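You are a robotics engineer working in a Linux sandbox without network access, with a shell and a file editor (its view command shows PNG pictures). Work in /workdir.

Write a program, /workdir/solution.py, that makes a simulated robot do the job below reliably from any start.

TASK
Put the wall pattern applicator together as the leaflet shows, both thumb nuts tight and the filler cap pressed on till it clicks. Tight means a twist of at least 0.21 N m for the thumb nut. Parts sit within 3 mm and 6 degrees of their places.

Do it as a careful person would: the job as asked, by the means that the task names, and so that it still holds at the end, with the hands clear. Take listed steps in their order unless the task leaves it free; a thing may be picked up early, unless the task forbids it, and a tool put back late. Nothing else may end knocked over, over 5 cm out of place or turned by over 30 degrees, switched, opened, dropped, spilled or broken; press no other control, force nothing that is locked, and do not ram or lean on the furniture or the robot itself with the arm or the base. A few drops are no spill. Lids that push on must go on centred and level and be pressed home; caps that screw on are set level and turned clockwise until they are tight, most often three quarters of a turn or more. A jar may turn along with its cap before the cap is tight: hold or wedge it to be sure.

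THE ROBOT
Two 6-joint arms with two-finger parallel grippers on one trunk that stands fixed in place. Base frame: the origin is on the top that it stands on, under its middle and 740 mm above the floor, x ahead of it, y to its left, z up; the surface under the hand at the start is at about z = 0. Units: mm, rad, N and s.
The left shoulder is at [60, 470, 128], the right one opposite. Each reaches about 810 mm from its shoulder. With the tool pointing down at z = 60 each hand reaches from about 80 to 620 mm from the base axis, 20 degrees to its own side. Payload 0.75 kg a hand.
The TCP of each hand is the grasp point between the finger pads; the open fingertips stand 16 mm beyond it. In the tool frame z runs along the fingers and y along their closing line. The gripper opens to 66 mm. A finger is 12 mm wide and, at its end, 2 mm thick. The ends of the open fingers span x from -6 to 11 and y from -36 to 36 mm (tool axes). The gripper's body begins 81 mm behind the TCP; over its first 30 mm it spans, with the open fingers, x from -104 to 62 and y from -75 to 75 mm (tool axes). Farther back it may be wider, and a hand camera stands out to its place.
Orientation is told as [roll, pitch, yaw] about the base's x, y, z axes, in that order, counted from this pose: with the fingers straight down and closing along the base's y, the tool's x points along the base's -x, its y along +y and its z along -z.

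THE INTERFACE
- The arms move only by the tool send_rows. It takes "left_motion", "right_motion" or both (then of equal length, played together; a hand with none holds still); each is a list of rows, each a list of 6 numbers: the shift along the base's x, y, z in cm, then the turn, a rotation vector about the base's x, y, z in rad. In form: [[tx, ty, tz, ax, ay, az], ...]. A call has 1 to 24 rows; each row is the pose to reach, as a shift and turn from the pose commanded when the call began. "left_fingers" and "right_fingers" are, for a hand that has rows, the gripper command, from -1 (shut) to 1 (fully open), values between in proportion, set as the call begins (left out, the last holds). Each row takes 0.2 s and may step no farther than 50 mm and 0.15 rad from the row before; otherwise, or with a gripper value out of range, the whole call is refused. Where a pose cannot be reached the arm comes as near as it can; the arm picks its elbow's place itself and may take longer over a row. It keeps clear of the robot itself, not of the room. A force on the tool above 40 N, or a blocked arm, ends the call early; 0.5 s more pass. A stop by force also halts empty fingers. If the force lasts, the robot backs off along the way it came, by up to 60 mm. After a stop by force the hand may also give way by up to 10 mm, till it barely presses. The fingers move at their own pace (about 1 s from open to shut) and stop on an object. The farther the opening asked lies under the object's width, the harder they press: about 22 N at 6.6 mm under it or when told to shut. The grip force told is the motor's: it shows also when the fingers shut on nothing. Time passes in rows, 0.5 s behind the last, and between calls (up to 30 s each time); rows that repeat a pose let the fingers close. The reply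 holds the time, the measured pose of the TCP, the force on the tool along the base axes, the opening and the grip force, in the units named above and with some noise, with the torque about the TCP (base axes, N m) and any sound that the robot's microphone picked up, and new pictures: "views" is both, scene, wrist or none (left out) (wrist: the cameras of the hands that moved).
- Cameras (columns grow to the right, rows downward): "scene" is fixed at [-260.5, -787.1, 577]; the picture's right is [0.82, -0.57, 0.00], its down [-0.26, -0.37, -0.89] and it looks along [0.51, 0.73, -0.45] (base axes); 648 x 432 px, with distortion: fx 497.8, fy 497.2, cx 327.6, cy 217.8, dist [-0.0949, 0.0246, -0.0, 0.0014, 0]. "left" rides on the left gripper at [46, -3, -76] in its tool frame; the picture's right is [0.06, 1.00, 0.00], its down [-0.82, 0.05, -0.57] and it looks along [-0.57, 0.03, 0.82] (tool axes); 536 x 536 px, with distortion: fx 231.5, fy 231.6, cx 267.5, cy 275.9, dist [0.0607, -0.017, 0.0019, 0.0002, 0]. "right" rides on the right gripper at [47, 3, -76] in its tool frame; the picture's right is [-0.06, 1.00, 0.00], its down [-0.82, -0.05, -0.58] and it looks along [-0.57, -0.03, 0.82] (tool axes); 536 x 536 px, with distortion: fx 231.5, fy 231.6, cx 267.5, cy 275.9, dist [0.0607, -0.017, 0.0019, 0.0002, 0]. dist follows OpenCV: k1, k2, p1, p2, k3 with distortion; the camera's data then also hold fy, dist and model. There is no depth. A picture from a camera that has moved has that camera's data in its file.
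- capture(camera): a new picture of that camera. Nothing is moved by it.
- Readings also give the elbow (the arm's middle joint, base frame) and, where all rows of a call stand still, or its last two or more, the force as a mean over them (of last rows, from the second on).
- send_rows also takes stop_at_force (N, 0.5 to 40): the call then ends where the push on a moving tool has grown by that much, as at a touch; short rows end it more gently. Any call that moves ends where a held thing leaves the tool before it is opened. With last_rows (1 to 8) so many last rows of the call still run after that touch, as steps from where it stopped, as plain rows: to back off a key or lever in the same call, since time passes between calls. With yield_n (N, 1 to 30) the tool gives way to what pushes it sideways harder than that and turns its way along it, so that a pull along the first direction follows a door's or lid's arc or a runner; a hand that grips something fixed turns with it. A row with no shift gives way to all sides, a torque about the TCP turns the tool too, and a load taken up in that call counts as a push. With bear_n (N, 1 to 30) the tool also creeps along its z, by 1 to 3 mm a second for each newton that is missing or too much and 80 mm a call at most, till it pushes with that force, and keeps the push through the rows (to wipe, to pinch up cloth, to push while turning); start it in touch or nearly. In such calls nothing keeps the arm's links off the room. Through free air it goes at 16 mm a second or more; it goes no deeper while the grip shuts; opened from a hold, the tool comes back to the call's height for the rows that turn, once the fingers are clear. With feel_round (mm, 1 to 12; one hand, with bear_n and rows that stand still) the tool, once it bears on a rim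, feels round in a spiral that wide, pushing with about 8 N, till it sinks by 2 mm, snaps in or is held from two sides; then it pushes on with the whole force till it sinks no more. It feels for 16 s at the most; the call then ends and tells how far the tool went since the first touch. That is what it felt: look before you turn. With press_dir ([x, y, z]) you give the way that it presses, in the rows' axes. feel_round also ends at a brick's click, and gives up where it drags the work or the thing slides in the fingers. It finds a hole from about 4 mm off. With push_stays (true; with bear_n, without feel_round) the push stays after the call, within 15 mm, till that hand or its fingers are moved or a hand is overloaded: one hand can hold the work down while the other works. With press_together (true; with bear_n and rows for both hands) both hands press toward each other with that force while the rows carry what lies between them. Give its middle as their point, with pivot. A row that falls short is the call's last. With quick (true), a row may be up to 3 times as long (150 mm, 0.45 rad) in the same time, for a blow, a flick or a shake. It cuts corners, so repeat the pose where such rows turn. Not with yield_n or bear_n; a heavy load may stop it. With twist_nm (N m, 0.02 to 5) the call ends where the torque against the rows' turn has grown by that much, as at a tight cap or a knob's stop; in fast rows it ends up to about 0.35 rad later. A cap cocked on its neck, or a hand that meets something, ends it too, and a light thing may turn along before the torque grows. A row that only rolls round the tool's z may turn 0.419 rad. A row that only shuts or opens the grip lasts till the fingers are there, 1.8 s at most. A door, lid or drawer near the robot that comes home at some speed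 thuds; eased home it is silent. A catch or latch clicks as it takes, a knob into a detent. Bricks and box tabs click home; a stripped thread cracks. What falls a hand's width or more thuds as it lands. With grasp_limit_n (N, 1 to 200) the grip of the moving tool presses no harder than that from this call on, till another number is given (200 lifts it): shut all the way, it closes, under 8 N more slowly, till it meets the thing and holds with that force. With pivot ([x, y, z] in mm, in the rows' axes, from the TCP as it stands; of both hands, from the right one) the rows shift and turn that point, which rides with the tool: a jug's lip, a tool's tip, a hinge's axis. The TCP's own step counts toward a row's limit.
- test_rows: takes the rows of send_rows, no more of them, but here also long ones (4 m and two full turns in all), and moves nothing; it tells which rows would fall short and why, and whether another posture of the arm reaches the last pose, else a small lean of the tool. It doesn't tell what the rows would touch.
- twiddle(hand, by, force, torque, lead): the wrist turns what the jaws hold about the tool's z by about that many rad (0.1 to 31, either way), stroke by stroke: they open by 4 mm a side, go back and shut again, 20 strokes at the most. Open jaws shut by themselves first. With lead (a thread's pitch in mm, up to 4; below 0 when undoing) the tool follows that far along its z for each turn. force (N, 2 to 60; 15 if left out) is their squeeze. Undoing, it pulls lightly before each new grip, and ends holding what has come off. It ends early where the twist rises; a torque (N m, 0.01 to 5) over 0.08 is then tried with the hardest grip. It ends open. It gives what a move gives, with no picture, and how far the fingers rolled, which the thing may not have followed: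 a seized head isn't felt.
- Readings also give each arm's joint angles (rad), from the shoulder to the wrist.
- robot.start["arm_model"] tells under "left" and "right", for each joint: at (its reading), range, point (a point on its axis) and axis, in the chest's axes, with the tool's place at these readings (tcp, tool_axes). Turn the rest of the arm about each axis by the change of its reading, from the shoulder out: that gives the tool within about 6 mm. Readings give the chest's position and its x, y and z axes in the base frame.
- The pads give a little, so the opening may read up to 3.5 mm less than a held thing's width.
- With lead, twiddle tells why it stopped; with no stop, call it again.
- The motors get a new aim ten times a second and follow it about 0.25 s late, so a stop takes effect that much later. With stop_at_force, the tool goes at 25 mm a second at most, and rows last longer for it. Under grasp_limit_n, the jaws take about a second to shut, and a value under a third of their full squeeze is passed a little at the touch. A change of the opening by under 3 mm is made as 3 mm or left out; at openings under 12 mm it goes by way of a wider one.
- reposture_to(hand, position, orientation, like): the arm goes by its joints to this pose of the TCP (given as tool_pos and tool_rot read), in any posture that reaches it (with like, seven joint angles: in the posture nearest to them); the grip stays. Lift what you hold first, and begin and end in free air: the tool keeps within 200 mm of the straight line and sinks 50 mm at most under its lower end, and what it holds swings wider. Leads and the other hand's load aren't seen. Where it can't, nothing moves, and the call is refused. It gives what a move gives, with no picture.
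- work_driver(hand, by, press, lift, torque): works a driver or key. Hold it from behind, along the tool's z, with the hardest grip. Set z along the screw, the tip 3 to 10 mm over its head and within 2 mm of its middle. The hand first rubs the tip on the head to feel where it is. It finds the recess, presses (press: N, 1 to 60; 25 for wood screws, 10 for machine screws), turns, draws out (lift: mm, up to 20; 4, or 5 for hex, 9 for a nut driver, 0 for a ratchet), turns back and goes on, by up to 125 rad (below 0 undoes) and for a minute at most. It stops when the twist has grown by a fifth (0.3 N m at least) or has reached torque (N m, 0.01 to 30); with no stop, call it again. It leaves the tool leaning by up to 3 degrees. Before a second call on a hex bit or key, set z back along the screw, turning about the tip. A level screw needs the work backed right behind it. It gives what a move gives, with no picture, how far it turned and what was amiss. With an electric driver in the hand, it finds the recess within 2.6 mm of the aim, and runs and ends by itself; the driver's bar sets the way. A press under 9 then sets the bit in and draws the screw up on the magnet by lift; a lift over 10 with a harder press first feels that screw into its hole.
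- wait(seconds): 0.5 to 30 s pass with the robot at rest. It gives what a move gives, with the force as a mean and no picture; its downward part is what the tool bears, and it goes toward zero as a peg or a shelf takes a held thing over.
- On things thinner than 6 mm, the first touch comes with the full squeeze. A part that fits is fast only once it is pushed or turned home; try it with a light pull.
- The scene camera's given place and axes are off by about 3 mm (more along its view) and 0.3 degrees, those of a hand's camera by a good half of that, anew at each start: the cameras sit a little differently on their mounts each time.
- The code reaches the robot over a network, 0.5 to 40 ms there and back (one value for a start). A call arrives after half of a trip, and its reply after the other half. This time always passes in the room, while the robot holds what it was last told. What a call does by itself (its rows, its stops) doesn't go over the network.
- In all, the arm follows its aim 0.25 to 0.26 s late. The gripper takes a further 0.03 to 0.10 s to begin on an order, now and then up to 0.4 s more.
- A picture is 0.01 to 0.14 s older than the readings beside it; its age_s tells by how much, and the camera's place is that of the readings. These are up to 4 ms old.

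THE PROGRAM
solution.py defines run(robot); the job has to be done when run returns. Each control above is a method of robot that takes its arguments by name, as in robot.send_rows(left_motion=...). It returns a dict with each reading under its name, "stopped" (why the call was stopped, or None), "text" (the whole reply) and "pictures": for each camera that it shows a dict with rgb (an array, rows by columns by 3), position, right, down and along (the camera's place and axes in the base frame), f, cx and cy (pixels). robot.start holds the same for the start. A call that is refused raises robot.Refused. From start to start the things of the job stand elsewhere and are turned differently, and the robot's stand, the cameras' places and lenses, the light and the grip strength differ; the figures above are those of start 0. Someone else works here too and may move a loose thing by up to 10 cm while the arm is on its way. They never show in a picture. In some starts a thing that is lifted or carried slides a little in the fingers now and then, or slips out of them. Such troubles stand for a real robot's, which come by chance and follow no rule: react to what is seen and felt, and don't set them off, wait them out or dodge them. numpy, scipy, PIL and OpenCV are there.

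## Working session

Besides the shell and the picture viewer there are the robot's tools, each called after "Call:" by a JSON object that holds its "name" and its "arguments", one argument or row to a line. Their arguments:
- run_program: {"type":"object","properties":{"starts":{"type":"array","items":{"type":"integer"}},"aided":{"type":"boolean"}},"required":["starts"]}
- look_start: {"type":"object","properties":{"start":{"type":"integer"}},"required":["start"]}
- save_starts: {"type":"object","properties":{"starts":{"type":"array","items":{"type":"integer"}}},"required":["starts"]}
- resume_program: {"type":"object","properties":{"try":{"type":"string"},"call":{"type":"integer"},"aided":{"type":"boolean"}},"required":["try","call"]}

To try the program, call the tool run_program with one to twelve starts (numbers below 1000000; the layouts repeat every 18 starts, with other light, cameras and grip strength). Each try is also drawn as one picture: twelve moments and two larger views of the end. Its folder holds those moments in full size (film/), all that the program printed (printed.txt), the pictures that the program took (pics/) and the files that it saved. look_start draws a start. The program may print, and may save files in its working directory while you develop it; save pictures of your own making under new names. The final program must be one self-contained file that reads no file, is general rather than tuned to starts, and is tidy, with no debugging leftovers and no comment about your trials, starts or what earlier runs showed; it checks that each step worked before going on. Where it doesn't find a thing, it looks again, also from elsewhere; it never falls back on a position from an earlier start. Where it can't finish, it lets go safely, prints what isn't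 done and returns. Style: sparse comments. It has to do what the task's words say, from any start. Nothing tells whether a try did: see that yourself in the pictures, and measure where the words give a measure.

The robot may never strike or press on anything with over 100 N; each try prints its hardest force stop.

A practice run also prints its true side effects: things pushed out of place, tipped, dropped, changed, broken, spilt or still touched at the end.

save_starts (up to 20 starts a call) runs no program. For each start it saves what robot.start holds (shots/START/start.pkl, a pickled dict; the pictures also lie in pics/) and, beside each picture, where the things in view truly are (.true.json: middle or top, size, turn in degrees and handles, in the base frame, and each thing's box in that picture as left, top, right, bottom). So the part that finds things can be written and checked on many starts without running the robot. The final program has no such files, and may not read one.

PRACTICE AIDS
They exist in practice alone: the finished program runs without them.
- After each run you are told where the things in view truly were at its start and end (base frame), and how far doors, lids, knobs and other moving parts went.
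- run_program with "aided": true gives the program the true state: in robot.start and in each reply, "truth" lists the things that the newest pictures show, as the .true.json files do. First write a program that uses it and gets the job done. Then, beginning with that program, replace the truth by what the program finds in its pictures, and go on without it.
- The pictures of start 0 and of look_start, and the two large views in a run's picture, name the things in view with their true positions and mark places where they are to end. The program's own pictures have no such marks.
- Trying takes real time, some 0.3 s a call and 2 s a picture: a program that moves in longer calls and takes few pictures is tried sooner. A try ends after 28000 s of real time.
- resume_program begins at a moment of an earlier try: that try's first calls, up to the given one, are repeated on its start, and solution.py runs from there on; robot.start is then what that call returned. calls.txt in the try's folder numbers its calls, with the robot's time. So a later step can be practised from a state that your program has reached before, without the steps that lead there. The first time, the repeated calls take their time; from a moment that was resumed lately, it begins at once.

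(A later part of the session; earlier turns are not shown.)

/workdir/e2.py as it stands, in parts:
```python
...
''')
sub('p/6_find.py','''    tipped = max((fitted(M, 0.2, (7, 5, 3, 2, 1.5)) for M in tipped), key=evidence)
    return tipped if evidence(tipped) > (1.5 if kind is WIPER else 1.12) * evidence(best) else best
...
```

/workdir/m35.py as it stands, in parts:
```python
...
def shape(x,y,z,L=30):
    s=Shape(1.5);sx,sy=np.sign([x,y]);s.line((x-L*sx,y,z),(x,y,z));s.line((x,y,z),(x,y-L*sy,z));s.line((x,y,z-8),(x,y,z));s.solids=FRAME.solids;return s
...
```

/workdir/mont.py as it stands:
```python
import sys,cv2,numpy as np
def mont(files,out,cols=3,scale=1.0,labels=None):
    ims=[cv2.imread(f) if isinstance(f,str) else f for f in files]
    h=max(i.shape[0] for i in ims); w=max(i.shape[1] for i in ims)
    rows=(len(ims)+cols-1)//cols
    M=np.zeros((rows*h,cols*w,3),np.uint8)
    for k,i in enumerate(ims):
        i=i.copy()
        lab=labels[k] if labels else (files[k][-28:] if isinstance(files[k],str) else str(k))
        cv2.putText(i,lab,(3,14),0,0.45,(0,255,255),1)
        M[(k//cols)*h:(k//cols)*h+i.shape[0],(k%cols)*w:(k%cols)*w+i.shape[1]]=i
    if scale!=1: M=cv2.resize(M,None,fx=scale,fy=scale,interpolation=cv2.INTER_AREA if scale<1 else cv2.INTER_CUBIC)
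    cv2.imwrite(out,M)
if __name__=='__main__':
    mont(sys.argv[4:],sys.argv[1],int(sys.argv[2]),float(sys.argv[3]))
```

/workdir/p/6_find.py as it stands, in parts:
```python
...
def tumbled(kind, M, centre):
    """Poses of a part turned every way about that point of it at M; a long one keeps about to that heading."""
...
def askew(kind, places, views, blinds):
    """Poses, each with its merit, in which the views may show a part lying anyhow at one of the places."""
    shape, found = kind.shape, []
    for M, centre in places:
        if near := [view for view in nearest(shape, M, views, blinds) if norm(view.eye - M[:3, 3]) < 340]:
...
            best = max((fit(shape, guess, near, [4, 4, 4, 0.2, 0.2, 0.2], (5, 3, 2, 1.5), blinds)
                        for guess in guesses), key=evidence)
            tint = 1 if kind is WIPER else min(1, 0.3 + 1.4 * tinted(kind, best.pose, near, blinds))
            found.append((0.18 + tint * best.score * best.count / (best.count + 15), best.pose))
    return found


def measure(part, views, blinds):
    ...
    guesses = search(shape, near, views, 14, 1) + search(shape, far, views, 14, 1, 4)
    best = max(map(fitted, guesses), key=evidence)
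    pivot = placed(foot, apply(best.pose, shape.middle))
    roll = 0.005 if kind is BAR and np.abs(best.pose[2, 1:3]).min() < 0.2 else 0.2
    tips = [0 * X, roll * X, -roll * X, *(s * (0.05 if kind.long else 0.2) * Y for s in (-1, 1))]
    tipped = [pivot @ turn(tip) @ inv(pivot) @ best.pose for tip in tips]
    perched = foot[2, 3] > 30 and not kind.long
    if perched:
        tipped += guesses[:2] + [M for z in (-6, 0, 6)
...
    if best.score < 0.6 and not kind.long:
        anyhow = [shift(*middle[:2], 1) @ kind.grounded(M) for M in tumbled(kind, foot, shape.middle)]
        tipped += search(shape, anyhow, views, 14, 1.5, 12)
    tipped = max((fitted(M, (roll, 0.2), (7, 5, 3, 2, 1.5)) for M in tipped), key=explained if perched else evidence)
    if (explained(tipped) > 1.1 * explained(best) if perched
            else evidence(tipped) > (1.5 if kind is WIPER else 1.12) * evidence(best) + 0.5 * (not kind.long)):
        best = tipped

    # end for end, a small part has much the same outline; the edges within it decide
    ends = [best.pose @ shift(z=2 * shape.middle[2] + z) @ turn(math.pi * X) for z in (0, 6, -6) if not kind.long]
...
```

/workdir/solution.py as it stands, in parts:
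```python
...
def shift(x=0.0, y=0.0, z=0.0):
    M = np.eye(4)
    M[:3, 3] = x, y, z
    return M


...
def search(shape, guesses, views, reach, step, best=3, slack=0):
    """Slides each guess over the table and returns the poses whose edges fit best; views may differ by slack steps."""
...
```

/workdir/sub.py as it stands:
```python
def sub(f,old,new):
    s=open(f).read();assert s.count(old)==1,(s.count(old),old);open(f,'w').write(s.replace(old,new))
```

```bash
cd /workdir; cat > ed.py <<'E'
from sub import sub
sub('p/6_find.py','''            guesses = search(shape, tumbled(kind, shift(z=0.7 * kind.patch.level) @ M, centre), near, 12, 1.5, 6, slack=1)
''','''            guesses = tumbled(kind, shift(z=0.7 * kind.patch.level) @ M, centre)
''')
sub('p/6_find.py','''                        for guess in guesses), key=evidence)''','''                        for guess in search(shape, guesses, near, 12, 1.5, 6, slack=1)), key=evidence)''')
sub('p/6_find.py','''        tipped += guesses[:2] + [M for z in (-6, 0, 6)
                                 for M in search(shape, tumbled(kind, shift(z=z) @ pivot, shape.middle), views, 10, 1, 6, slack=1)]
''','''        tipped += guesses[:2]
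        for z in -6, 0, 6:
            tipped += search(shape, tumbled(kind, shift(z=z) @ pivot, shape.middle), views, 10, 1, 6, slack=1)
''')
E
python3 ed.py; python3 final.py; cp solution.py final_v3.py; python3 -m pyflakes solution.py 2>&1 | head
```

```text
2211 lines
python3.13: No module named pyflakes
```

Call:
{"name": "run_program", "arguments": {
  "starts": [5000,5001,5002,5003,5004,5005,5006,5007,5008,5009]
}}

```text
start 5000: the program ran to its end; ended at 1403 s after 726 calls; force stops 0; side effects: none; picture: runs/045_start5000/film.png
truly, at the start (base frame, mm): bearing block middle [130.0, -15.0, 13.0], turned 92.0 degrees; bearing block middle [179.0, -215.0, 13.0], turned 106.0 degrees; bearing block middle [182.0, -116.0, 13.0], turned 71.0 degrees; bearing block middle [235.0, -372.0, 13.0], turned -179.0 degrees; bearing block middle [319.0, -158.0, 13.0], turned -175.0 degrees; bearing block middle [196.0, -318.0, 13.0], turned 169.0 degrees; pattern roller middle [351.0, 375.0, 40.0], turned -90.0 degrees; sponge roller middle [441.0, 375.0, 40.0], turned -90.0 degrees; scoop roller middle [261.0, 375.0, 40.0], turned -90.0 degrees; keeper bar middle [373.0, -377.0, 9.0], turned 175.0 degrees; keeper bar middle [607.0, -205.0, 5.0], turned 171.0 degrees; paint wiper middle [461.0, -210.0, 28.0], turned -90.0 degrees; thumb nut middle [86.0, -188.0, 8.0], turned 72.0 degrees; thumb nut middle [285.0, -111.0, 8.0], turned 0.0 degrees; filler cap middle [313.0, -217.0, 8.0], turned -106.0 degrees; applicator frame middle [387.0, 80.0, 48.0], turned -90.0 degrees
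truly, at the end (base frame, mm): bearing block middle [367.0, 186.0, 57.0], turned 90.0 degrees; bearing block middle [315.0, 187.0, 57.0], turned -90.0 degrees; bearing block middle [263.0, 187.0, 57.0], turned -90.0 degrees; pattern roller middle [262.0, 80.0, 61.0], turned -90.0 degrees; sponge roller middle [314.0, 81.0, 61.0], turned -90.0 degrees; scoop roller middle [366.0, 79.0, 61.0], turned -90.0 degrees; keeper bar middle [315.0, -27.0, 75.0], turned 90.0 degrees; keeper bar middle [315.0, 187.0, 75.0], turned -90.0 degrees; paint wiper middle [400.0, 80.0, 63.0], turned -90.0 degrees; thumb nut middle [288.0, -27.0, 88.0], turned -15.0 degrees; thumb nut middle [289.0, 187.0, 88.0], turned 76.0 degrees; filler cap middle [435.0, 30.0, 64.0], turned -165.0 degrees; concealed hinge middle [282.0, -587.0, 26.0], turned -90.0 degrees; concealed hinge middle [282.0, -493.0, 26.0], turned -90.0 degrees; hinge damper middle [400.0, -540.0, 11.0], turned -90.0 degrees; hinge damper middle [400.0, -600.0, 11.0], turned -90.0 degrees

start 5001: the program ran to its end; ended at 1387 s after 729 calls; force stops 0; side effects: none; picture: runs/045_start5001/film.png
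truly, at the start (base frame, mm): bearing block middle [554.0, -106.0, 13.0], turned -49.0 degrees; bearing block middle [142.0, 112.0, 13.0], turned 179.0 degrees; bearing block middle [391.0, -207.0, 13.0], turned 109.0 degrees; bearing block middle [378.0, -453.0, 13.0], turned -135.0 degrees; bearing block middle [328.0, -90.0, 13.0], turned -56.0 degrees; bearing block middle [454.0, -68.0, 13.0], turned 44.0 degrees; pattern roller middle [350.0, 375.0, 40.0], turned -90.0 degrees; sponge roller middle [440.0, 375.0, 40.0], turned -90.0 degrees; scoop roller middle [260.0, 375.0, 40.0], turned -90.0 degrees; keeper bar middle [381.0, -395.0, 5.0], turned 78.0 degrees; keeper bar middle [143.0, -325.0, 5.0], turned -134.0 degrees; paint wiper middle [461.0, -210.0, 28.0], turned -90.0 degrees; thumb nut middle [105.0, 12.0, 8.0], turned 90.0 degrees; thumb nut middle [260.0, -83.0, 8.0], turned -172.0 degrees; filler cap middle [383.0, -151.0, 8.0], turned -28.0 degrees; applicator frame middle [387.0, 80.0, 48.0], turned -90.0 degrees
truly, at the end (base frame, mm): pattern roller middle [263.0, 80.0, 61.0], turned -90.0 degrees; sponge roller middle [314.0, 81.0, 61.0], turned -90.0 degrees; scoop roller middle [366.0, 79.0, 61.0], turned -90.0 degrees; keeper bar middle [314.0, -27.0, 75.0], turned 90.0 degrees; keeper bar middle [314.0, 187.0, 75.0], turned -90.0 degrees; paint wiper middle [400.0, 81.0, 63.0], turned -90.0 degrees; thumb nut middle [289.0, 188.0, 88.0], turned -45.0 degrees; thumb nut middle [288.0, -26.0, 88.0], turned 167.0 degrees; filler cap middle [435.0, 30.0, 64.0], turned -57.0 degrees; concealed hinge middle [283.0, -587.0, 26.0], turned -90.0 degrees; concealed hinge middle [283.0, -493.0, 26.0], turned -90.0 degrees; hinge damper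 middle [400.0, -540.0, 11.0], turned -90.0 degrees; hinge damper middle [400.0, -600.0, 11.0], turned -90.0 degrees; arm cover middle [465.0, -540.0, 7.0], turned -90.0 degrees; arm cover middle [465.0, -600.0, 7.0], turned -90.0 degrees; spice cupboard door middle [400.0, -860.0, 18.0], turned -90.0 degrees
Trying the bearing block again: it is not where it was

start 5002: the program ran to its end; ended at 1669 s after 851 calls; force stops 0; side effects: none; picture: runs/045_start5002/film.png
truly, at the start (base frame, mm): bearing block middle [299.0, 8.0, 13.0], turned 150.0 degrees; bearing block middle [168.0, 60.0, 13.0], turned -117.0 degrees; bearing block middle [157.0, 230.0, 13.0], turned 78.0 degrees; bearing block middle [413.0, 2.0, 13.0], turned -68.0 degrees; bearing block middle [593.0, -30.0, 13.0], turned -84.0 degrees; bearing block middle [29.0, -75.0, 13.0], turned 68.0 degrees; pattern roller middle [350.0, 475.0, 40.0], turned -90.0 degrees; sponge roller middle [440.0, 475.0, 40.0], turned -90.0 degrees; scoop roller middle [260.0, 475.0, 40.0], turned -90.0 degrees; keeper bar middle [311.0, -165.0, 13.0], turned 94.0 degrees; keeper bar middle [308.0, -237.0, 13.0], turned -87.0 degrees; paint wiper middle [225.0, -301.0, 5.0], turned 180.0 degrees; thumb nut middle [363.0, -82.0, 8.0], turned 166.0 degrees; thumb nut middle [177.0, 6.0, 8.0], turned -46.0 degrees; filler cap middle [681.0, 34.0, 8.0], turned 28.0 degrees; applicator frame middle [387.0, 180.0, 48.0], turned -90.0 degrees
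truly, at the end (base frame, mm): bearing block middle [366.0, 73.0, 57.0], turned -90.0 degrees; pattern roller middle [263.0, 180.0, 61.0], turned 90.0 degrees; sponge roller middle [314.0, 181.0, 61.0], turned 90.0 degrees; scoop roller middle [366.0, 180.0, 61.0], turned -90.0 degrees; keeper bar middle [314.0, 288.0, 75.0], turned -90.0 degrees; keeper bar middle [315.0, 73.0, 75.0], turned 90.0 degrees; paint wiper middle [400.0, 180.0, 63.0], turned 90.0 degrees; thumb nut middle [288.0, 74.0, 88.0], turned 155.0 degrees; thumb nut middle [289.0, 288.0, 88.0], turned -9.0 degrees; filler cap middle [435.0, 130.0, 64.0], turned -71.0 degrees; concealed hinge middle [283.0, -487.0, 26.0], turned -90.0 degrees; concealed hinge middle [283.0, -393.0, 26.0], turned -90.0 degrees; hinge damper middle [400.0, -500.0, 11.0], turned -90.0 degrees; hinge damper middle [400.0, -440.0, 11.0], turned -90.0 degrees; arm cover middle [465.0, -500.0, 7.0], turned -90.0 degrees; spice cupboard door middle [400.0, -760.0, 18.0], turned -90.0 degrees
Trying the bearing block again: it is not where it was

start 5003: the program ran to its end; ended at 1346 s after 704 calls; force stops 0; side effects: none; picture: runs/045_start5003/film.png
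truly, at the start (base frame, mm): bearing block middle [184.0, -193.0, 13.0], turned -128.0 degrees; bearing block middle [522.0, -329.0, 13.0], turned -152.0 degrees; bearing block middle [341.0, -231.0, 13.0], turned 67.0 degrees; bearing block middle [551.0, -271.0, 13.0], turned 150.0 degrees; bearing block middle [148.0, -70.0, 13.0], turned 20.0 degrees; bearing block middle [324.0, -492.0, 13.0], turned 148.0 degrees; pattern roller middle [350.0, 275.0, 40.0], turned -90.0 degrees; sponge roller middle [440.0, 275.0, 40.0], turned -90.0 degrees; scoop roller middle [260.0, 275.0, 40.0], turned -90.0 degrees; keeper bar middle [110.0, -269.0, 5.0], turned 26.0 degrees; keeper bar middle [280.0, -363.0, 12.0], turned -73.0 degrees; paint wiper middle [461.0, -310.0, 28.0], turned -90.0 degrees; thumb nut middle [604.0, -245.0, 8.0], turned 30.0 degrees; thumb nut middle [618.0, -175.0, 8.0], turned 65.0 degrees; filler cap middle [158.0, -141.0, 8.0], turned 146.0 degrees; applicator frame middle [387.0, -20.0, 48.0], turned -90.0 degrees
truly, at the end (base frame, mm): bearing block middle [314.0, 87.0, 57.0], turned -90.0 degrees; bearing block middle [262.0, 86.0, 57.0], turned -90.0 degrees; bearing block middle [367.0, 87.0, 57.0], turned 90.0 degrees; pattern roller middle [262.0, -20.0, 61.0], turned -90.0 degrees; sponge roller middle [314.0, -21.0, 61.0], turned -90.0 degrees; scoop roller middle [367.0, -20.0, 61.0], turned -90.0 degrees; keeper bar middle [314.0, 86.0, 75.0], turned 90.0 degrees; keeper bar middle [314.0, -128.0, 75.0], turned -90.0 degrees; paint wiper middle [401.0, -21.0, 63.0], turned -90.0 degrees; thumb nut middle [288.0, -127.0, 88.0], turned 33.0 degrees; thumb nut middle [288.0, 87.0, 88.0], turned 125.0 degrees; filler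 cap middle [434.0, -70.0, 64.0], turned 56.0 degrees; concealed hinge middle [283.0, -593.0, 26.0], turned -90.0 degrees; concealed hinge middle [283.0, -687.0, 26.0], turned -90.0 degrees; hinge damper middle [400.0, -640.0, 11.0], turned -90.0 degrees; hinge damper middle [400.0, -700.0, 11.0], turned -90.0 degrees

start 5004: the program ran to its end; ended at 1443 s after 752 calls; force stops 0; side effects: none; picture: runs/045_start5004/film.png
truly, at the start (base frame, mm): bearing block middle [219.0, -264.0, 13.0], turned 48.0 degrees; bearing block middle [549.0, -219.0, 13.0], turned -92.0 degrees; bearing block middle [115.0, -191.0, 13.0], turned -117.0 degrees; bearing block middle [62.0, -175.0, 13.0], turned -22.0 degrees; bearing block middle [322.0, -322.0, 13.0], turned -143.0 degrees; bearing block middle [384.0, -97.0, 13.0], turned -116.0 degrees; pattern roller middle [351.0, 375.0, 40.0], turned -90.0 degrees; sponge roller middle [441.0, 375.0, 40.0], turned -90.0 degrees; scoop roller middle [261.0, 375.0, 40.0], turned -90.0 degrees; keeper bar middle [436.0, -403.0, 5.0], turned 70.0 degrees; keeper bar middle [299.0, -157.0, 5.0], turned -165.0 degrees; paint wiper middle [461.0, -210.0, 28.0], turned -90.0 degrees; thumb nut middle [610.0, -180.0, 8.0], turned 58.0 degrees; thumb nut middle [135.0, 62.0, 8.0], turned 88.0 degrees; filler cap middle [584.0, -39.0, 8.0], turned -50.0 degrees; applicator frame middle [387.0, 80.0, 48.0], turned -90.0 degrees
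truly, at the end (base frame, mm): bearing block middle [367.0, -27.0, 57.0], turned -90.0 degrees; bearing block middle [263.0, 187.0, 57.0], turned 90.0 degrees; bearing block middle [367.0, 187.0, 57.0], turned 90.0 degrees; pattern roller middle [263.0, 80.0, 61.0], turned -90.0 degrees; sponge roller middle [314.0, 80.0, 61.0], turned -90.0 degrees; scoop roller middle [366.0, 79.0, 61.0], turned -90.0 degrees; keeper bar middle [315.0, -26.0, 75.0], turned 91.0 degrees; keeper bar middle [314.0, 187.0, 75.0], turned -90.0 degrees; paint wiper middle [401.0, 81.0, 63.0], turned -90.0 degrees; thumb nut middle [288.0, -27.0, 88.0], turned 66.0 degrees; thumb nut middle [289.0, 187.0, 88.0], turned 91.0 degrees; filler cap middle [435.0, 30.0, 64.0], turned 19.0 degrees; concealed hinge middle [282.0, -587.0, 26.0], turned -90.0 degrees; concealed hinge middle [282.0, -493.0, 26.0], turned -90.0 degrees; hinge damper middle [400.0, -540.0, 11.0], turned -90.0 degrees; hinge damper middle [400.0, -600.0, 11.0], turned -90.0 degrees
Trying the bearing block again: it is not where it was

start 5005: the program ran to its end; ended at 1498 s after 779 calls; force stops 0; side effects: none; picture: runs/045_start5005/film.png
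truly, at the start (base frame, mm): bearing block middle [313.0, -227.0, 13.0], turned -23.0 degrees; bearing block middle [357.0, -192.0, 13.0], turned -46.0 degrees; bearing block middle [397.0, -317.0, 13.0], turned 131.0 degrees; bearing block middle [161.0, -12.0, 13.0], turned -98.0 degrees; bearing block middle [196.0, -125.0, 13.0], turned -136.0 degrees; bearing block middle [414.0, -453.0, 13.0], turned -17.0 degrees; pattern roller middle [350.0, 325.0, 40.0], turned -90.0 degrees; sponge roller middle [440.0, 325.0, 40.0], turned -90.0 degrees; scoop roller middle [260.0, 325.0, 40.0], turned -90.0 degrees; keeper bar middle [136.0, -228.0, 5.0], turned 97.0 degrees; keeper bar middle [205.0, -402.0, 5.0], turned -110.0 degrees; paint wiper middle [563.0, -280.0, 5.0], turned -135.0 degrees; thumb nut middle [181.0, -322.0, 8.0], turned -124.0 degrees; thumb nut middle [519.0, -135.0, 8.0], turned 17.0 degrees; filler cap middle [151.0, -76.0, 8.0], turned -43.0 degrees; applicator frame middle [387.0, 30.0, 48.0], turned -90.0 degrees
truly, at the end (base frame, mm): pattern roller middle [262.0, 30.0, 61.0], turned -90.0 degrees; sponge roller middle [314.0, 31.0, 61.0], turned -90.0 degrees; scoop roller middle [366.0, 29.0, 61.0], turned 90.0 degrees; keeper bar middle [315.0, 137.0, 75.0], turned -90.0 degrees; keeper bar middle [315.0, -78.0, 75.0], turned -90.0 degrees; paint wiper middle [400.0, 31.0, 63.0], turned -90.0 degrees; thumb nut middle [288.0, -77.0, 88.0], turned -169.0 degrees; thumb nut middle [289.0, 137.0, 88.0], turned 65.0 degrees; filler cap middle [435.0, -20.0, 64.0], turned -103.0 degrees; concealed hinge middle [283.0, -543.0, 26.0], turned -90.0 degrees; concealed hinge middle [283.0, -637.0, 26.0], turned -90.0 degrees; hinge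 damper middle [400.0, -590.0, 11.0], turned -90.0 degrees; hinge damper middle [400.0, -650.0, 11.0], turned -90.0 degrees; arm cover middle [465.0, -590.0, 7.0], turned -90.0 degrees; arm cover middle [465.0, -650.0, 7.0], turned -90.0 degrees
Trying the sponge roller again: it slipped out of the fingers
Trying the thumb nut again: it slipped out of the fingers

start 5006: the program ran to its end; ended at 1337 s after 698 calls; force stops 0; side effects: none; picture: runs/045_start5006/film.png
truly, at the start (base frame, mm): bearing block middle [410.0, -193.0, 13.0], turned -118.0 degrees; bearing block middle [159.0, 9.0, 13.0], turned 16.0 degrees; bearing block middle [127.0, -95.0, 13.0], turned 21.0 degrees; bearing block middle [147.0, -199.0, 13.0], turned -17.0 degrees; bearing block middle [207.0, -182.0, 13.0], turned -113.0 degrees; bearing block middle [294.0, -358.0, 13.0], turned 128.0 degrees; pattern roller middle [350.0, 275.0, 40.0], turned -90.0 degrees; sponge roller middle [440.0, 275.0, 40.0], turned -90.0 degrees; scoop roller middle [260.0, 275.0, 40.0], turned -90.0 degrees; keeper bar middle [177.0, -285.0, 5.0], turned 95.0 degrees; keeper bar middle [384.0, -491.0, 5.0], turned 80.0 degrees; paint wiper middle [461.0, -310.0, 28.0], turned -90.0 degrees; thumb nut middle [374.0, -306.0, 8.0], turned 30.0 degrees; thumb nut middle [400.0, -249.0, 8.0], turned 137.0 degrees; filler cap middle [520.0, -392.0, 8.0], turned 30.0 degrees; concealed hinge middle [283.0, -593.0, 26.0], turned -90.0 degrees
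truly, at the end (base frame, mm): bearing block middle [367.0, 86.0, 57.0], turned 90.0 degrees; bearing block middle [315.0, 87.0, 57.0], turned 90.0 degrees; bearing block middle [263.0, 87.0, 57.0], turned 90.0 degrees; bearing block middle [263.0, -127.0, 57.0], turned 90.0 degrees; pattern roller middle [263.0, -20.0, 61.0], turned -90.0 degrees; sponge roller middle [315.0, -21.0, 61.0], turned -90.0 degrees; scoop roller middle [367.0, -20.0, 61.0], turned -90.0 degrees; keeper bar middle [315.0, 86.0, 75.0], turned -89.0 degrees; keeper bar middle [315.0, -128.0, 75.0], turned 90.0 degrees; paint wiper middle [401.0, -21.0, 63.0], turned -90.0 degrees; thumb nut middle [289.0, -127.0, 88.0], turned -24.0 degrees; thumb nut middle [289.0, 87.0, 88.0], turned 140.0 degrees; concealed hinge middle [283.0, -593.0, 26.0], turned -90.0 degrees; concealed hinge middle [283.0, -687.0, 26.0], turned -90.0 degrees; hinge damper middle [400.0, -640.0, 11.0], turned -90.0 degrees; hinge damper middle [400.0, -700.0, 11.0], turned -90.0 degrees
Trying the thumb nut again: it slipped out of the fingers

start 5007: the program ran to its end; ended at 1591 s after 840 calls; force stops 0; side effects: none; picture: runs/045_start5007/film.png
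truly, at the start (base frame, mm): bearing block middle [357.0, -98.0, 13.0], turned 49.0 degrees; bearing block middle [136.0, -375.0, 13.0], turned -124.0 degrees; bearing block middle [361.0, -305.0, 13.0], turned 160.0 degrees; bearing block middle [23.0, -191.0, 13.0], turned 79.0 degrees; bearing block middle [151.0, -208.0, 13.0], turned -150.0 degrees; bearing block middle [329.0, -153.0, 13.0], turned 160.0 degrees; pattern roller middle [301.0, 375.0, 40.0], turned -90.0 degrees; sponge roller middle [391.0, 375.0, 40.0], turned -90.0 degrees; scoop roller middle [211.0, 375.0, 40.0], turned -90.0 degrees; keeper bar middle [253.0, -294.0, 13.0], turned -86.0 degrees; keeper bar middle [261.0, -142.0, 5.0], turned -154.0 degrees; paint wiper middle [519.0, -100.0, 5.0], turned -86.0 degrees; thumb nut middle [341.0, -210.0, 8.0], turned 22.0 degrees; thumb nut middle [29.0, -107.0, 8.0], turned -104.0 degrees; filler cap middle [100.0, -321.0, 8.0], turned -66.0 degrees; applicator frame middle [337.0, 80.0, 48.0], turned -90.0 degrees
truly, at the end (base frame, mm): pattern roller middle [213.0, 80.0, 61.0], turned -90.0 degrees; sponge roller middle [264.0, 81.0, 61.0], turned -90.0 degrees; scoop roller middle [316.0, 79.0, 61.0], turned -90.0 degrees; keeper bar middle [265.0, -27.0, 75.0], turned -90.0 degrees; keeper bar middle [264.0, 186.0, 75.0], turned -90.0 degrees; paint wiper middle [350.0, 79.0, 63.0], turned -90.0 degrees; thumb nut middle [239.0, -27.0, 88.0], turned 18.0 degrees; thumb nut middle [239.0, 187.0, 88.0], turned -137.0 degrees; filler cap middle [385.0, 29.0, 64.0], turned -36.0 degrees; concealed hinge middle [232.0, -587.0, 26.0], turned -90.0 degrees; concealed hinge middle [232.0, -493.0, 26.0], turned -90.0 degrees; hinge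 damper middle [350.0, -540.0, 11.0], turned -90.0 degrees; hinge damper middle [350.0, -600.0, 11.0], turned -90.0 degrees; arm cover middle [415.0, -540.0, 7.0], turned -90.0 degrees; arm cover middle [415.0, -600.0, 7.0], turned -90.0 degrees; spice cupboard door middle [350.0, -860.0, 18.0], turned -90.0 degrees
Trying the scoop roller again: it slipped out of the fingers
Trying the filler cap again: it slipped out of the fingers

start 5008: the program ran to its end; ended at 1285 s after 674 calls; force stops 0; side effects: none; picture: runs/045_start5008/film.png
truly, at the start (base frame, mm): bearing block middle [289.0, -99.0, 13.0], turned 119.0 degrees; bearing block middle [361.0, -121.0, 13.0], turned -175.0 degrees; bearing block middle [162.0, 13.0, 13.0], turned -80.0 degrees; bearing block middle [216.0, -251.0, 13.0], turned 21.0 degrees; bearing block middle [117.0, 16.0, 13.0], turned 84.0 degrees; bearing block middle [88.0, -214.0, 13.0], turned -49.0 degrees; pattern roller middle [351.0, 375.0, 40.0], turned -90.0 degrees; sponge roller middle [441.0, 375.0, 40.0], turned -90.0 degrees; scoop roller middle [261.0, 375.0, 40.0], turned -90.0 degrees; keeper bar middle [364.0, -269.0, 13.0], turned -70.0 degrees; keeper bar middle [268.0, -387.0, 5.0], turned -75.0 degrees; paint wiper middle [461.0, -210.0, 28.0], turned -90.0 degrees; thumb nut middle [189.0, -125.0, 8.0], turned 104.0 degrees; thumb nut middle [524.0, -278.0, 8.0], turned 178.0 degrees; filler cap middle [624.0, -49.0, 8.0], turned -54.0 degrees; applicator frame middle [387.0, 80.0, 48.0], turned -90.0 degrees
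truly, at the end (base frame, mm): bearing block middle [263.0, 186.0, 57.0], turned -90.0 degrees; bearing block middle [367.0, -27.0, 57.0], turned 90.0 degrees; bearing block middle [367.0, 186.0, 57.0], turned -90.0 degrees; bearing block middle [316.0, 186.0, 57.0], turned 90.0 degrees; bearing block middle [263.0, -28.0, 57.0], turned -90.0 degrees; pattern roller middle [263.0, 80.0, 61.0], turned -90.0 degrees; sponge roller middle [315.0, 79.0, 61.0], turned -90.0 degrees; scoop roller middle [367.0, 79.0, 61.0], turned -90.0 degrees; keeper bar middle [315.0, 187.0, 75.0], turned 90.0 degrees; keeper bar middle [315.0, -27.0, 75.0], turned -90.0 degrees; paint wiper middle [401.0, 80.0, 63.0], turned -90.0 degrees; thumb nut middle [289.0, 187.0, 88.0], turned 91.0 degrees; thumb nut middle [289.0, -27.0, 88.0], turned 137.0 degrees; filler cap middle [435.0, 29.0, 64.0], turned 16.0 degrees; concealed hinge middle [282.0, -587.0, 26.0], turned -90.0 degrees; concealed hinge middle [282.0, -493.0, 26.0], turned -90.0 degrees

start 5009: the program ran to its end; ended at 1479 s after 754 calls; force stops 0; side effects: none; picture: runs/045_start5009/film.png
truly, at the start (base frame, mm): bearing block middle [291.0, -213.0, 13.0], turned 69.0 degrees; bearing block middle [409.0, -108.0, 13.0], turned -55.0 degrees; bearing block middle [99.0, 36.0, 13.0], turned -20.0 degrees; bearing block middle [520.0, -79.0, 13.0], turned 94.0 degrees; bearing block middle [416.0, -231.0, 13.0], turned -9.0 degrees; pattern roller middle [351.0, 375.0, 40.0], turned -90.0 degrees; sponge roller middle [441.0, 375.0, 40.0], turned -90.0 degrees; scoop roller middle [261.0, 375.0, 40.0], turned -90.0 degrees; keeper bar middle [102.0, -193.0, 5.0], turned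 160.0 degrees; keeper bar middle [347.0, -337.0, 9.0], turned 9.0 degrees; paint wiper middle [461.0, -210.0, 28.0], turned -90.0 degrees; thumb nut middle [349.0, -95.0, 8.0], turned -47.0 degrees; thumb nut middle [193.0, -308.0, 8.0], turned -124.0 degrees; filler cap middle [270.0, -107.0, 8.0], turned 139.0 degrees; applicator frame middle [387.0, 80.0, 48.0], turned -90.0 degrees; applicator leaflet middle [634.0, 270.0, 133.0], turned -90.0 degrees
truly, at the end (base frame, mm): bearing block middle [366.0, -27.0, 57.0], turned 91.0 degrees; bearing block middle [314.0, -27.0, 57.0], turned -90.0 degrees; pattern roller middle [262.0, 81.0, 61.0], turned -90.0 degrees; sponge roller middle [314.0, 80.0, 61.0], turned -90.0 degrees; scoop roller middle [366.0, 80.0, 61.0], turned -90.0 degrees; keeper bar middle [314.0, 187.0, 75.0], turned -90.0 degrees; keeper bar middle [314.0, -27.0, 75.0], turned -90.0 degrees; paint wiper middle [399.0, 81.0, 63.0], turned -90.0 degrees; thumb nut middle [288.0, 188.0, 88.0], turned -50.0 degrees; thumb nut middle [288.0, -26.0, 88.0], turned 177.0 degrees; filler cap middle [434.0, 31.0, 64.0], turned 51.0 degrees; concealed hinge middle [282.0, -587.0, 26.0], turned -90.0 degrees; concealed hinge middle [282.0, -493.0, 26.0], turned -90.0 degrees; hinge damper middle [400.0, -540.0, 11.0], turned -90.0 degrees; hinge damper middle [400.0, -600.0, 11.0], turned -90.0 degrees; arm cover middle [465.0, -540.0, 7.0], turned -90.0 degrees
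```

```bash
cd /workdir && cmp solution.py final_v3.py && wc -l solution.py && ls runs | tail -12
```

```text
2211 solution.py
044_start4016
044_start4017
045_start5000
045_start5001
045_start5002
045_start5003
045_start5004
045_start5005
045_start5006
045_start5007
045_start5008
045_start5009
```

View /workdir/runs/045_start5006/film.png

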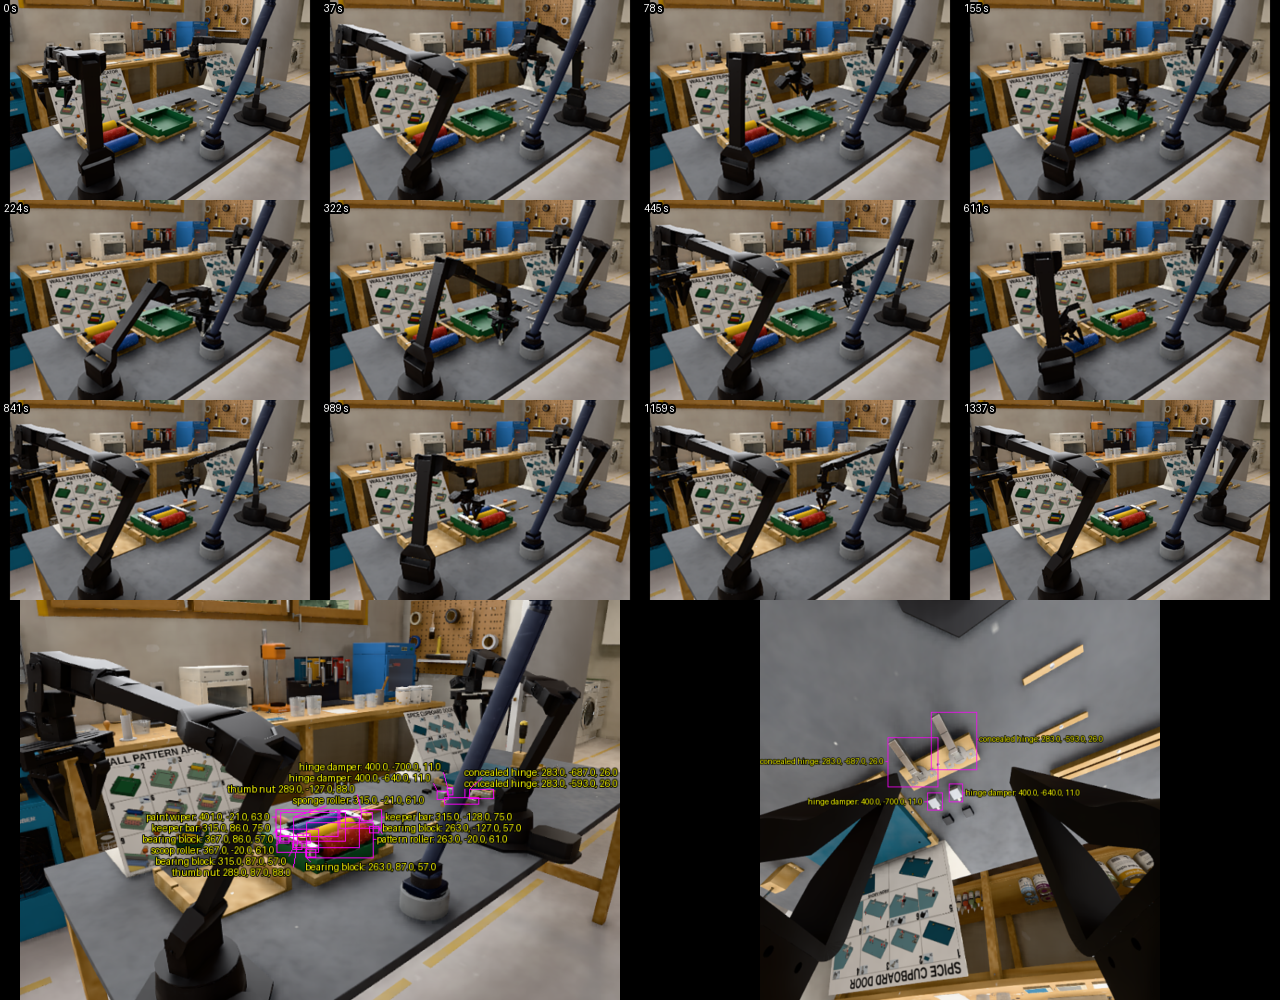

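```bash
cd /workdir && ls runs/045_start5006 && ls runs/045_start5006/pics | grep png | tail -12 && cat runs/045_start5006/printed.txt && tail -25 runs/045_start5006/calls.txt | cut -c1-220 && cat pm.py
```

```text
calls.txt
film
film.png
pics
printed.txt
solution.py
562_left.png
573_left.png
624_left.png
627_right.png
629_right.png
641_right.png
700_right.png
702_right.png
704_right.png
715_right.png
736_right.png
750_right.png
Trying the thumb nut again: it slipped out of the fingers
674 1298.7 s send_rows
675 1300.0 s send_rows
676 1301.3 s send_rows
677 1302.0 s send_rows
678 1302.9 s send_rows
679 1304.4 s send_rows
680 1304.4 s capture
681 1306.3 s send_rows
682 1308.8 s send_rows
683 1311.3 s send_rows
684 1313.8 s send_rows
685 1316.3 s send_rows
686 1318.8 s send_rows
687 1321.4 s send_rows
688 1322.9 s send_rows
689 1324.0 s send_rows
690 1325.1 s send_rows
691 1325.8 s send_rows
692 1327.5 s send_rows
693 1329.0 s send_rows
694 1329.0 s capture
695 1329.8 s send_rows
696 1330.6 s send_rows
697 1335.9 s send_rows
698 1336.7 s send_rows
"""python3 pm.py run start cols scale n..  -> v/a.png montage of the program's pictures"""
import sys,glob,subprocess
run,start,cols,scale,*ns=sys.argv[1:]
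fs=[glob.glob(f'runs/{run}_start{start}/pics/{int(n):03d}_*.png')[0] for n in ns]
subprocess.run(['python3','mont.py','v/a.png',cols,scale,*fs])
```

```bash
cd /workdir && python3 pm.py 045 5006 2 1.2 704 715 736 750
```

```text
(no output)
```

View /workdir/v/a.png

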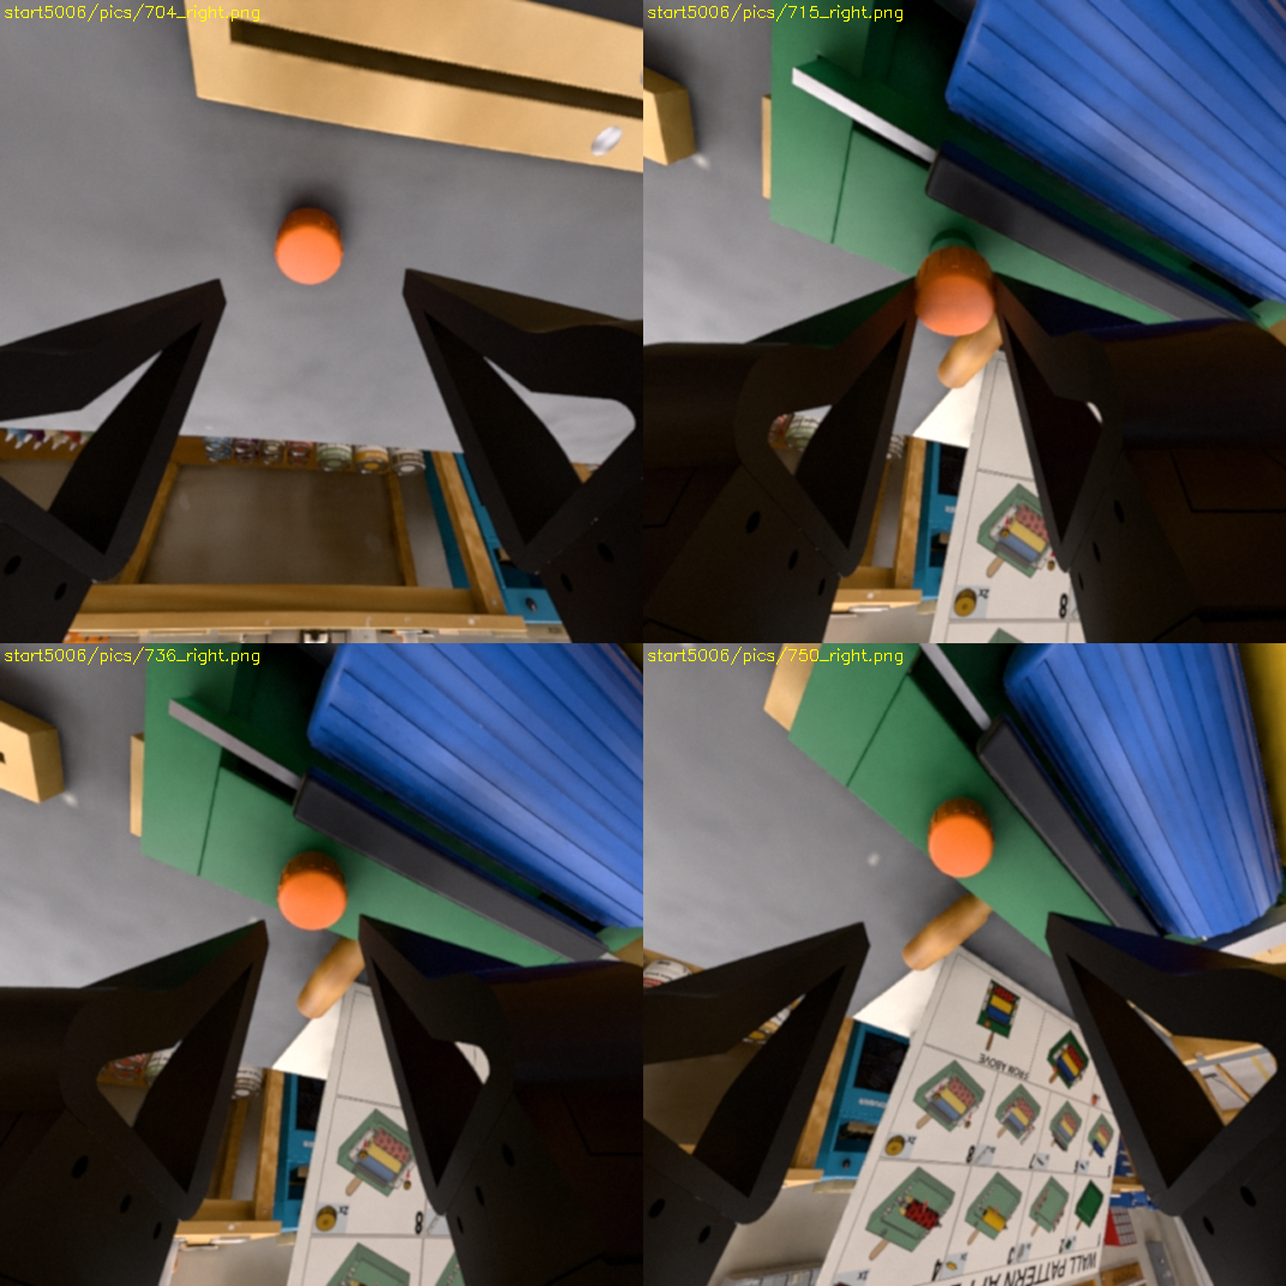

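```bash
cd /workdir && grep -n "click\|twiddle" solution.py | head -20 && grep -n "^class \|^def \|    def " solution.py | wc -l
```

```text
162:        self.robot, self.side, self.clicked = robot, side, False
185:        if heard := re.search("heard:.*(snap|click|pop)", self.text):
186:            self.clicked = heard[1] != "pop"
354:        self.read(self.robot.twiddle(hand=self.side, by=1.2, force=60, torque=torque, lead=1.0))
1992:            return arm.clicked or off[2] < entry - (2 if part.kind is NUT else 2.8) and norm(off[:2]) < 7
1994:        arm.clicked = False
2085:        """Presses on the middle of the cap with the shut fingertips until it clicks."""
2087:            if arm.clicked:
2097:                while not arm.clicked and arm.force[2] < 37 and apply(arm.tool(), FINGER[1])[2] > top[2] - 9:
2103:        cap.fast = arm.clicked
2105:            raise Trouble("the cap does not click")
213
```

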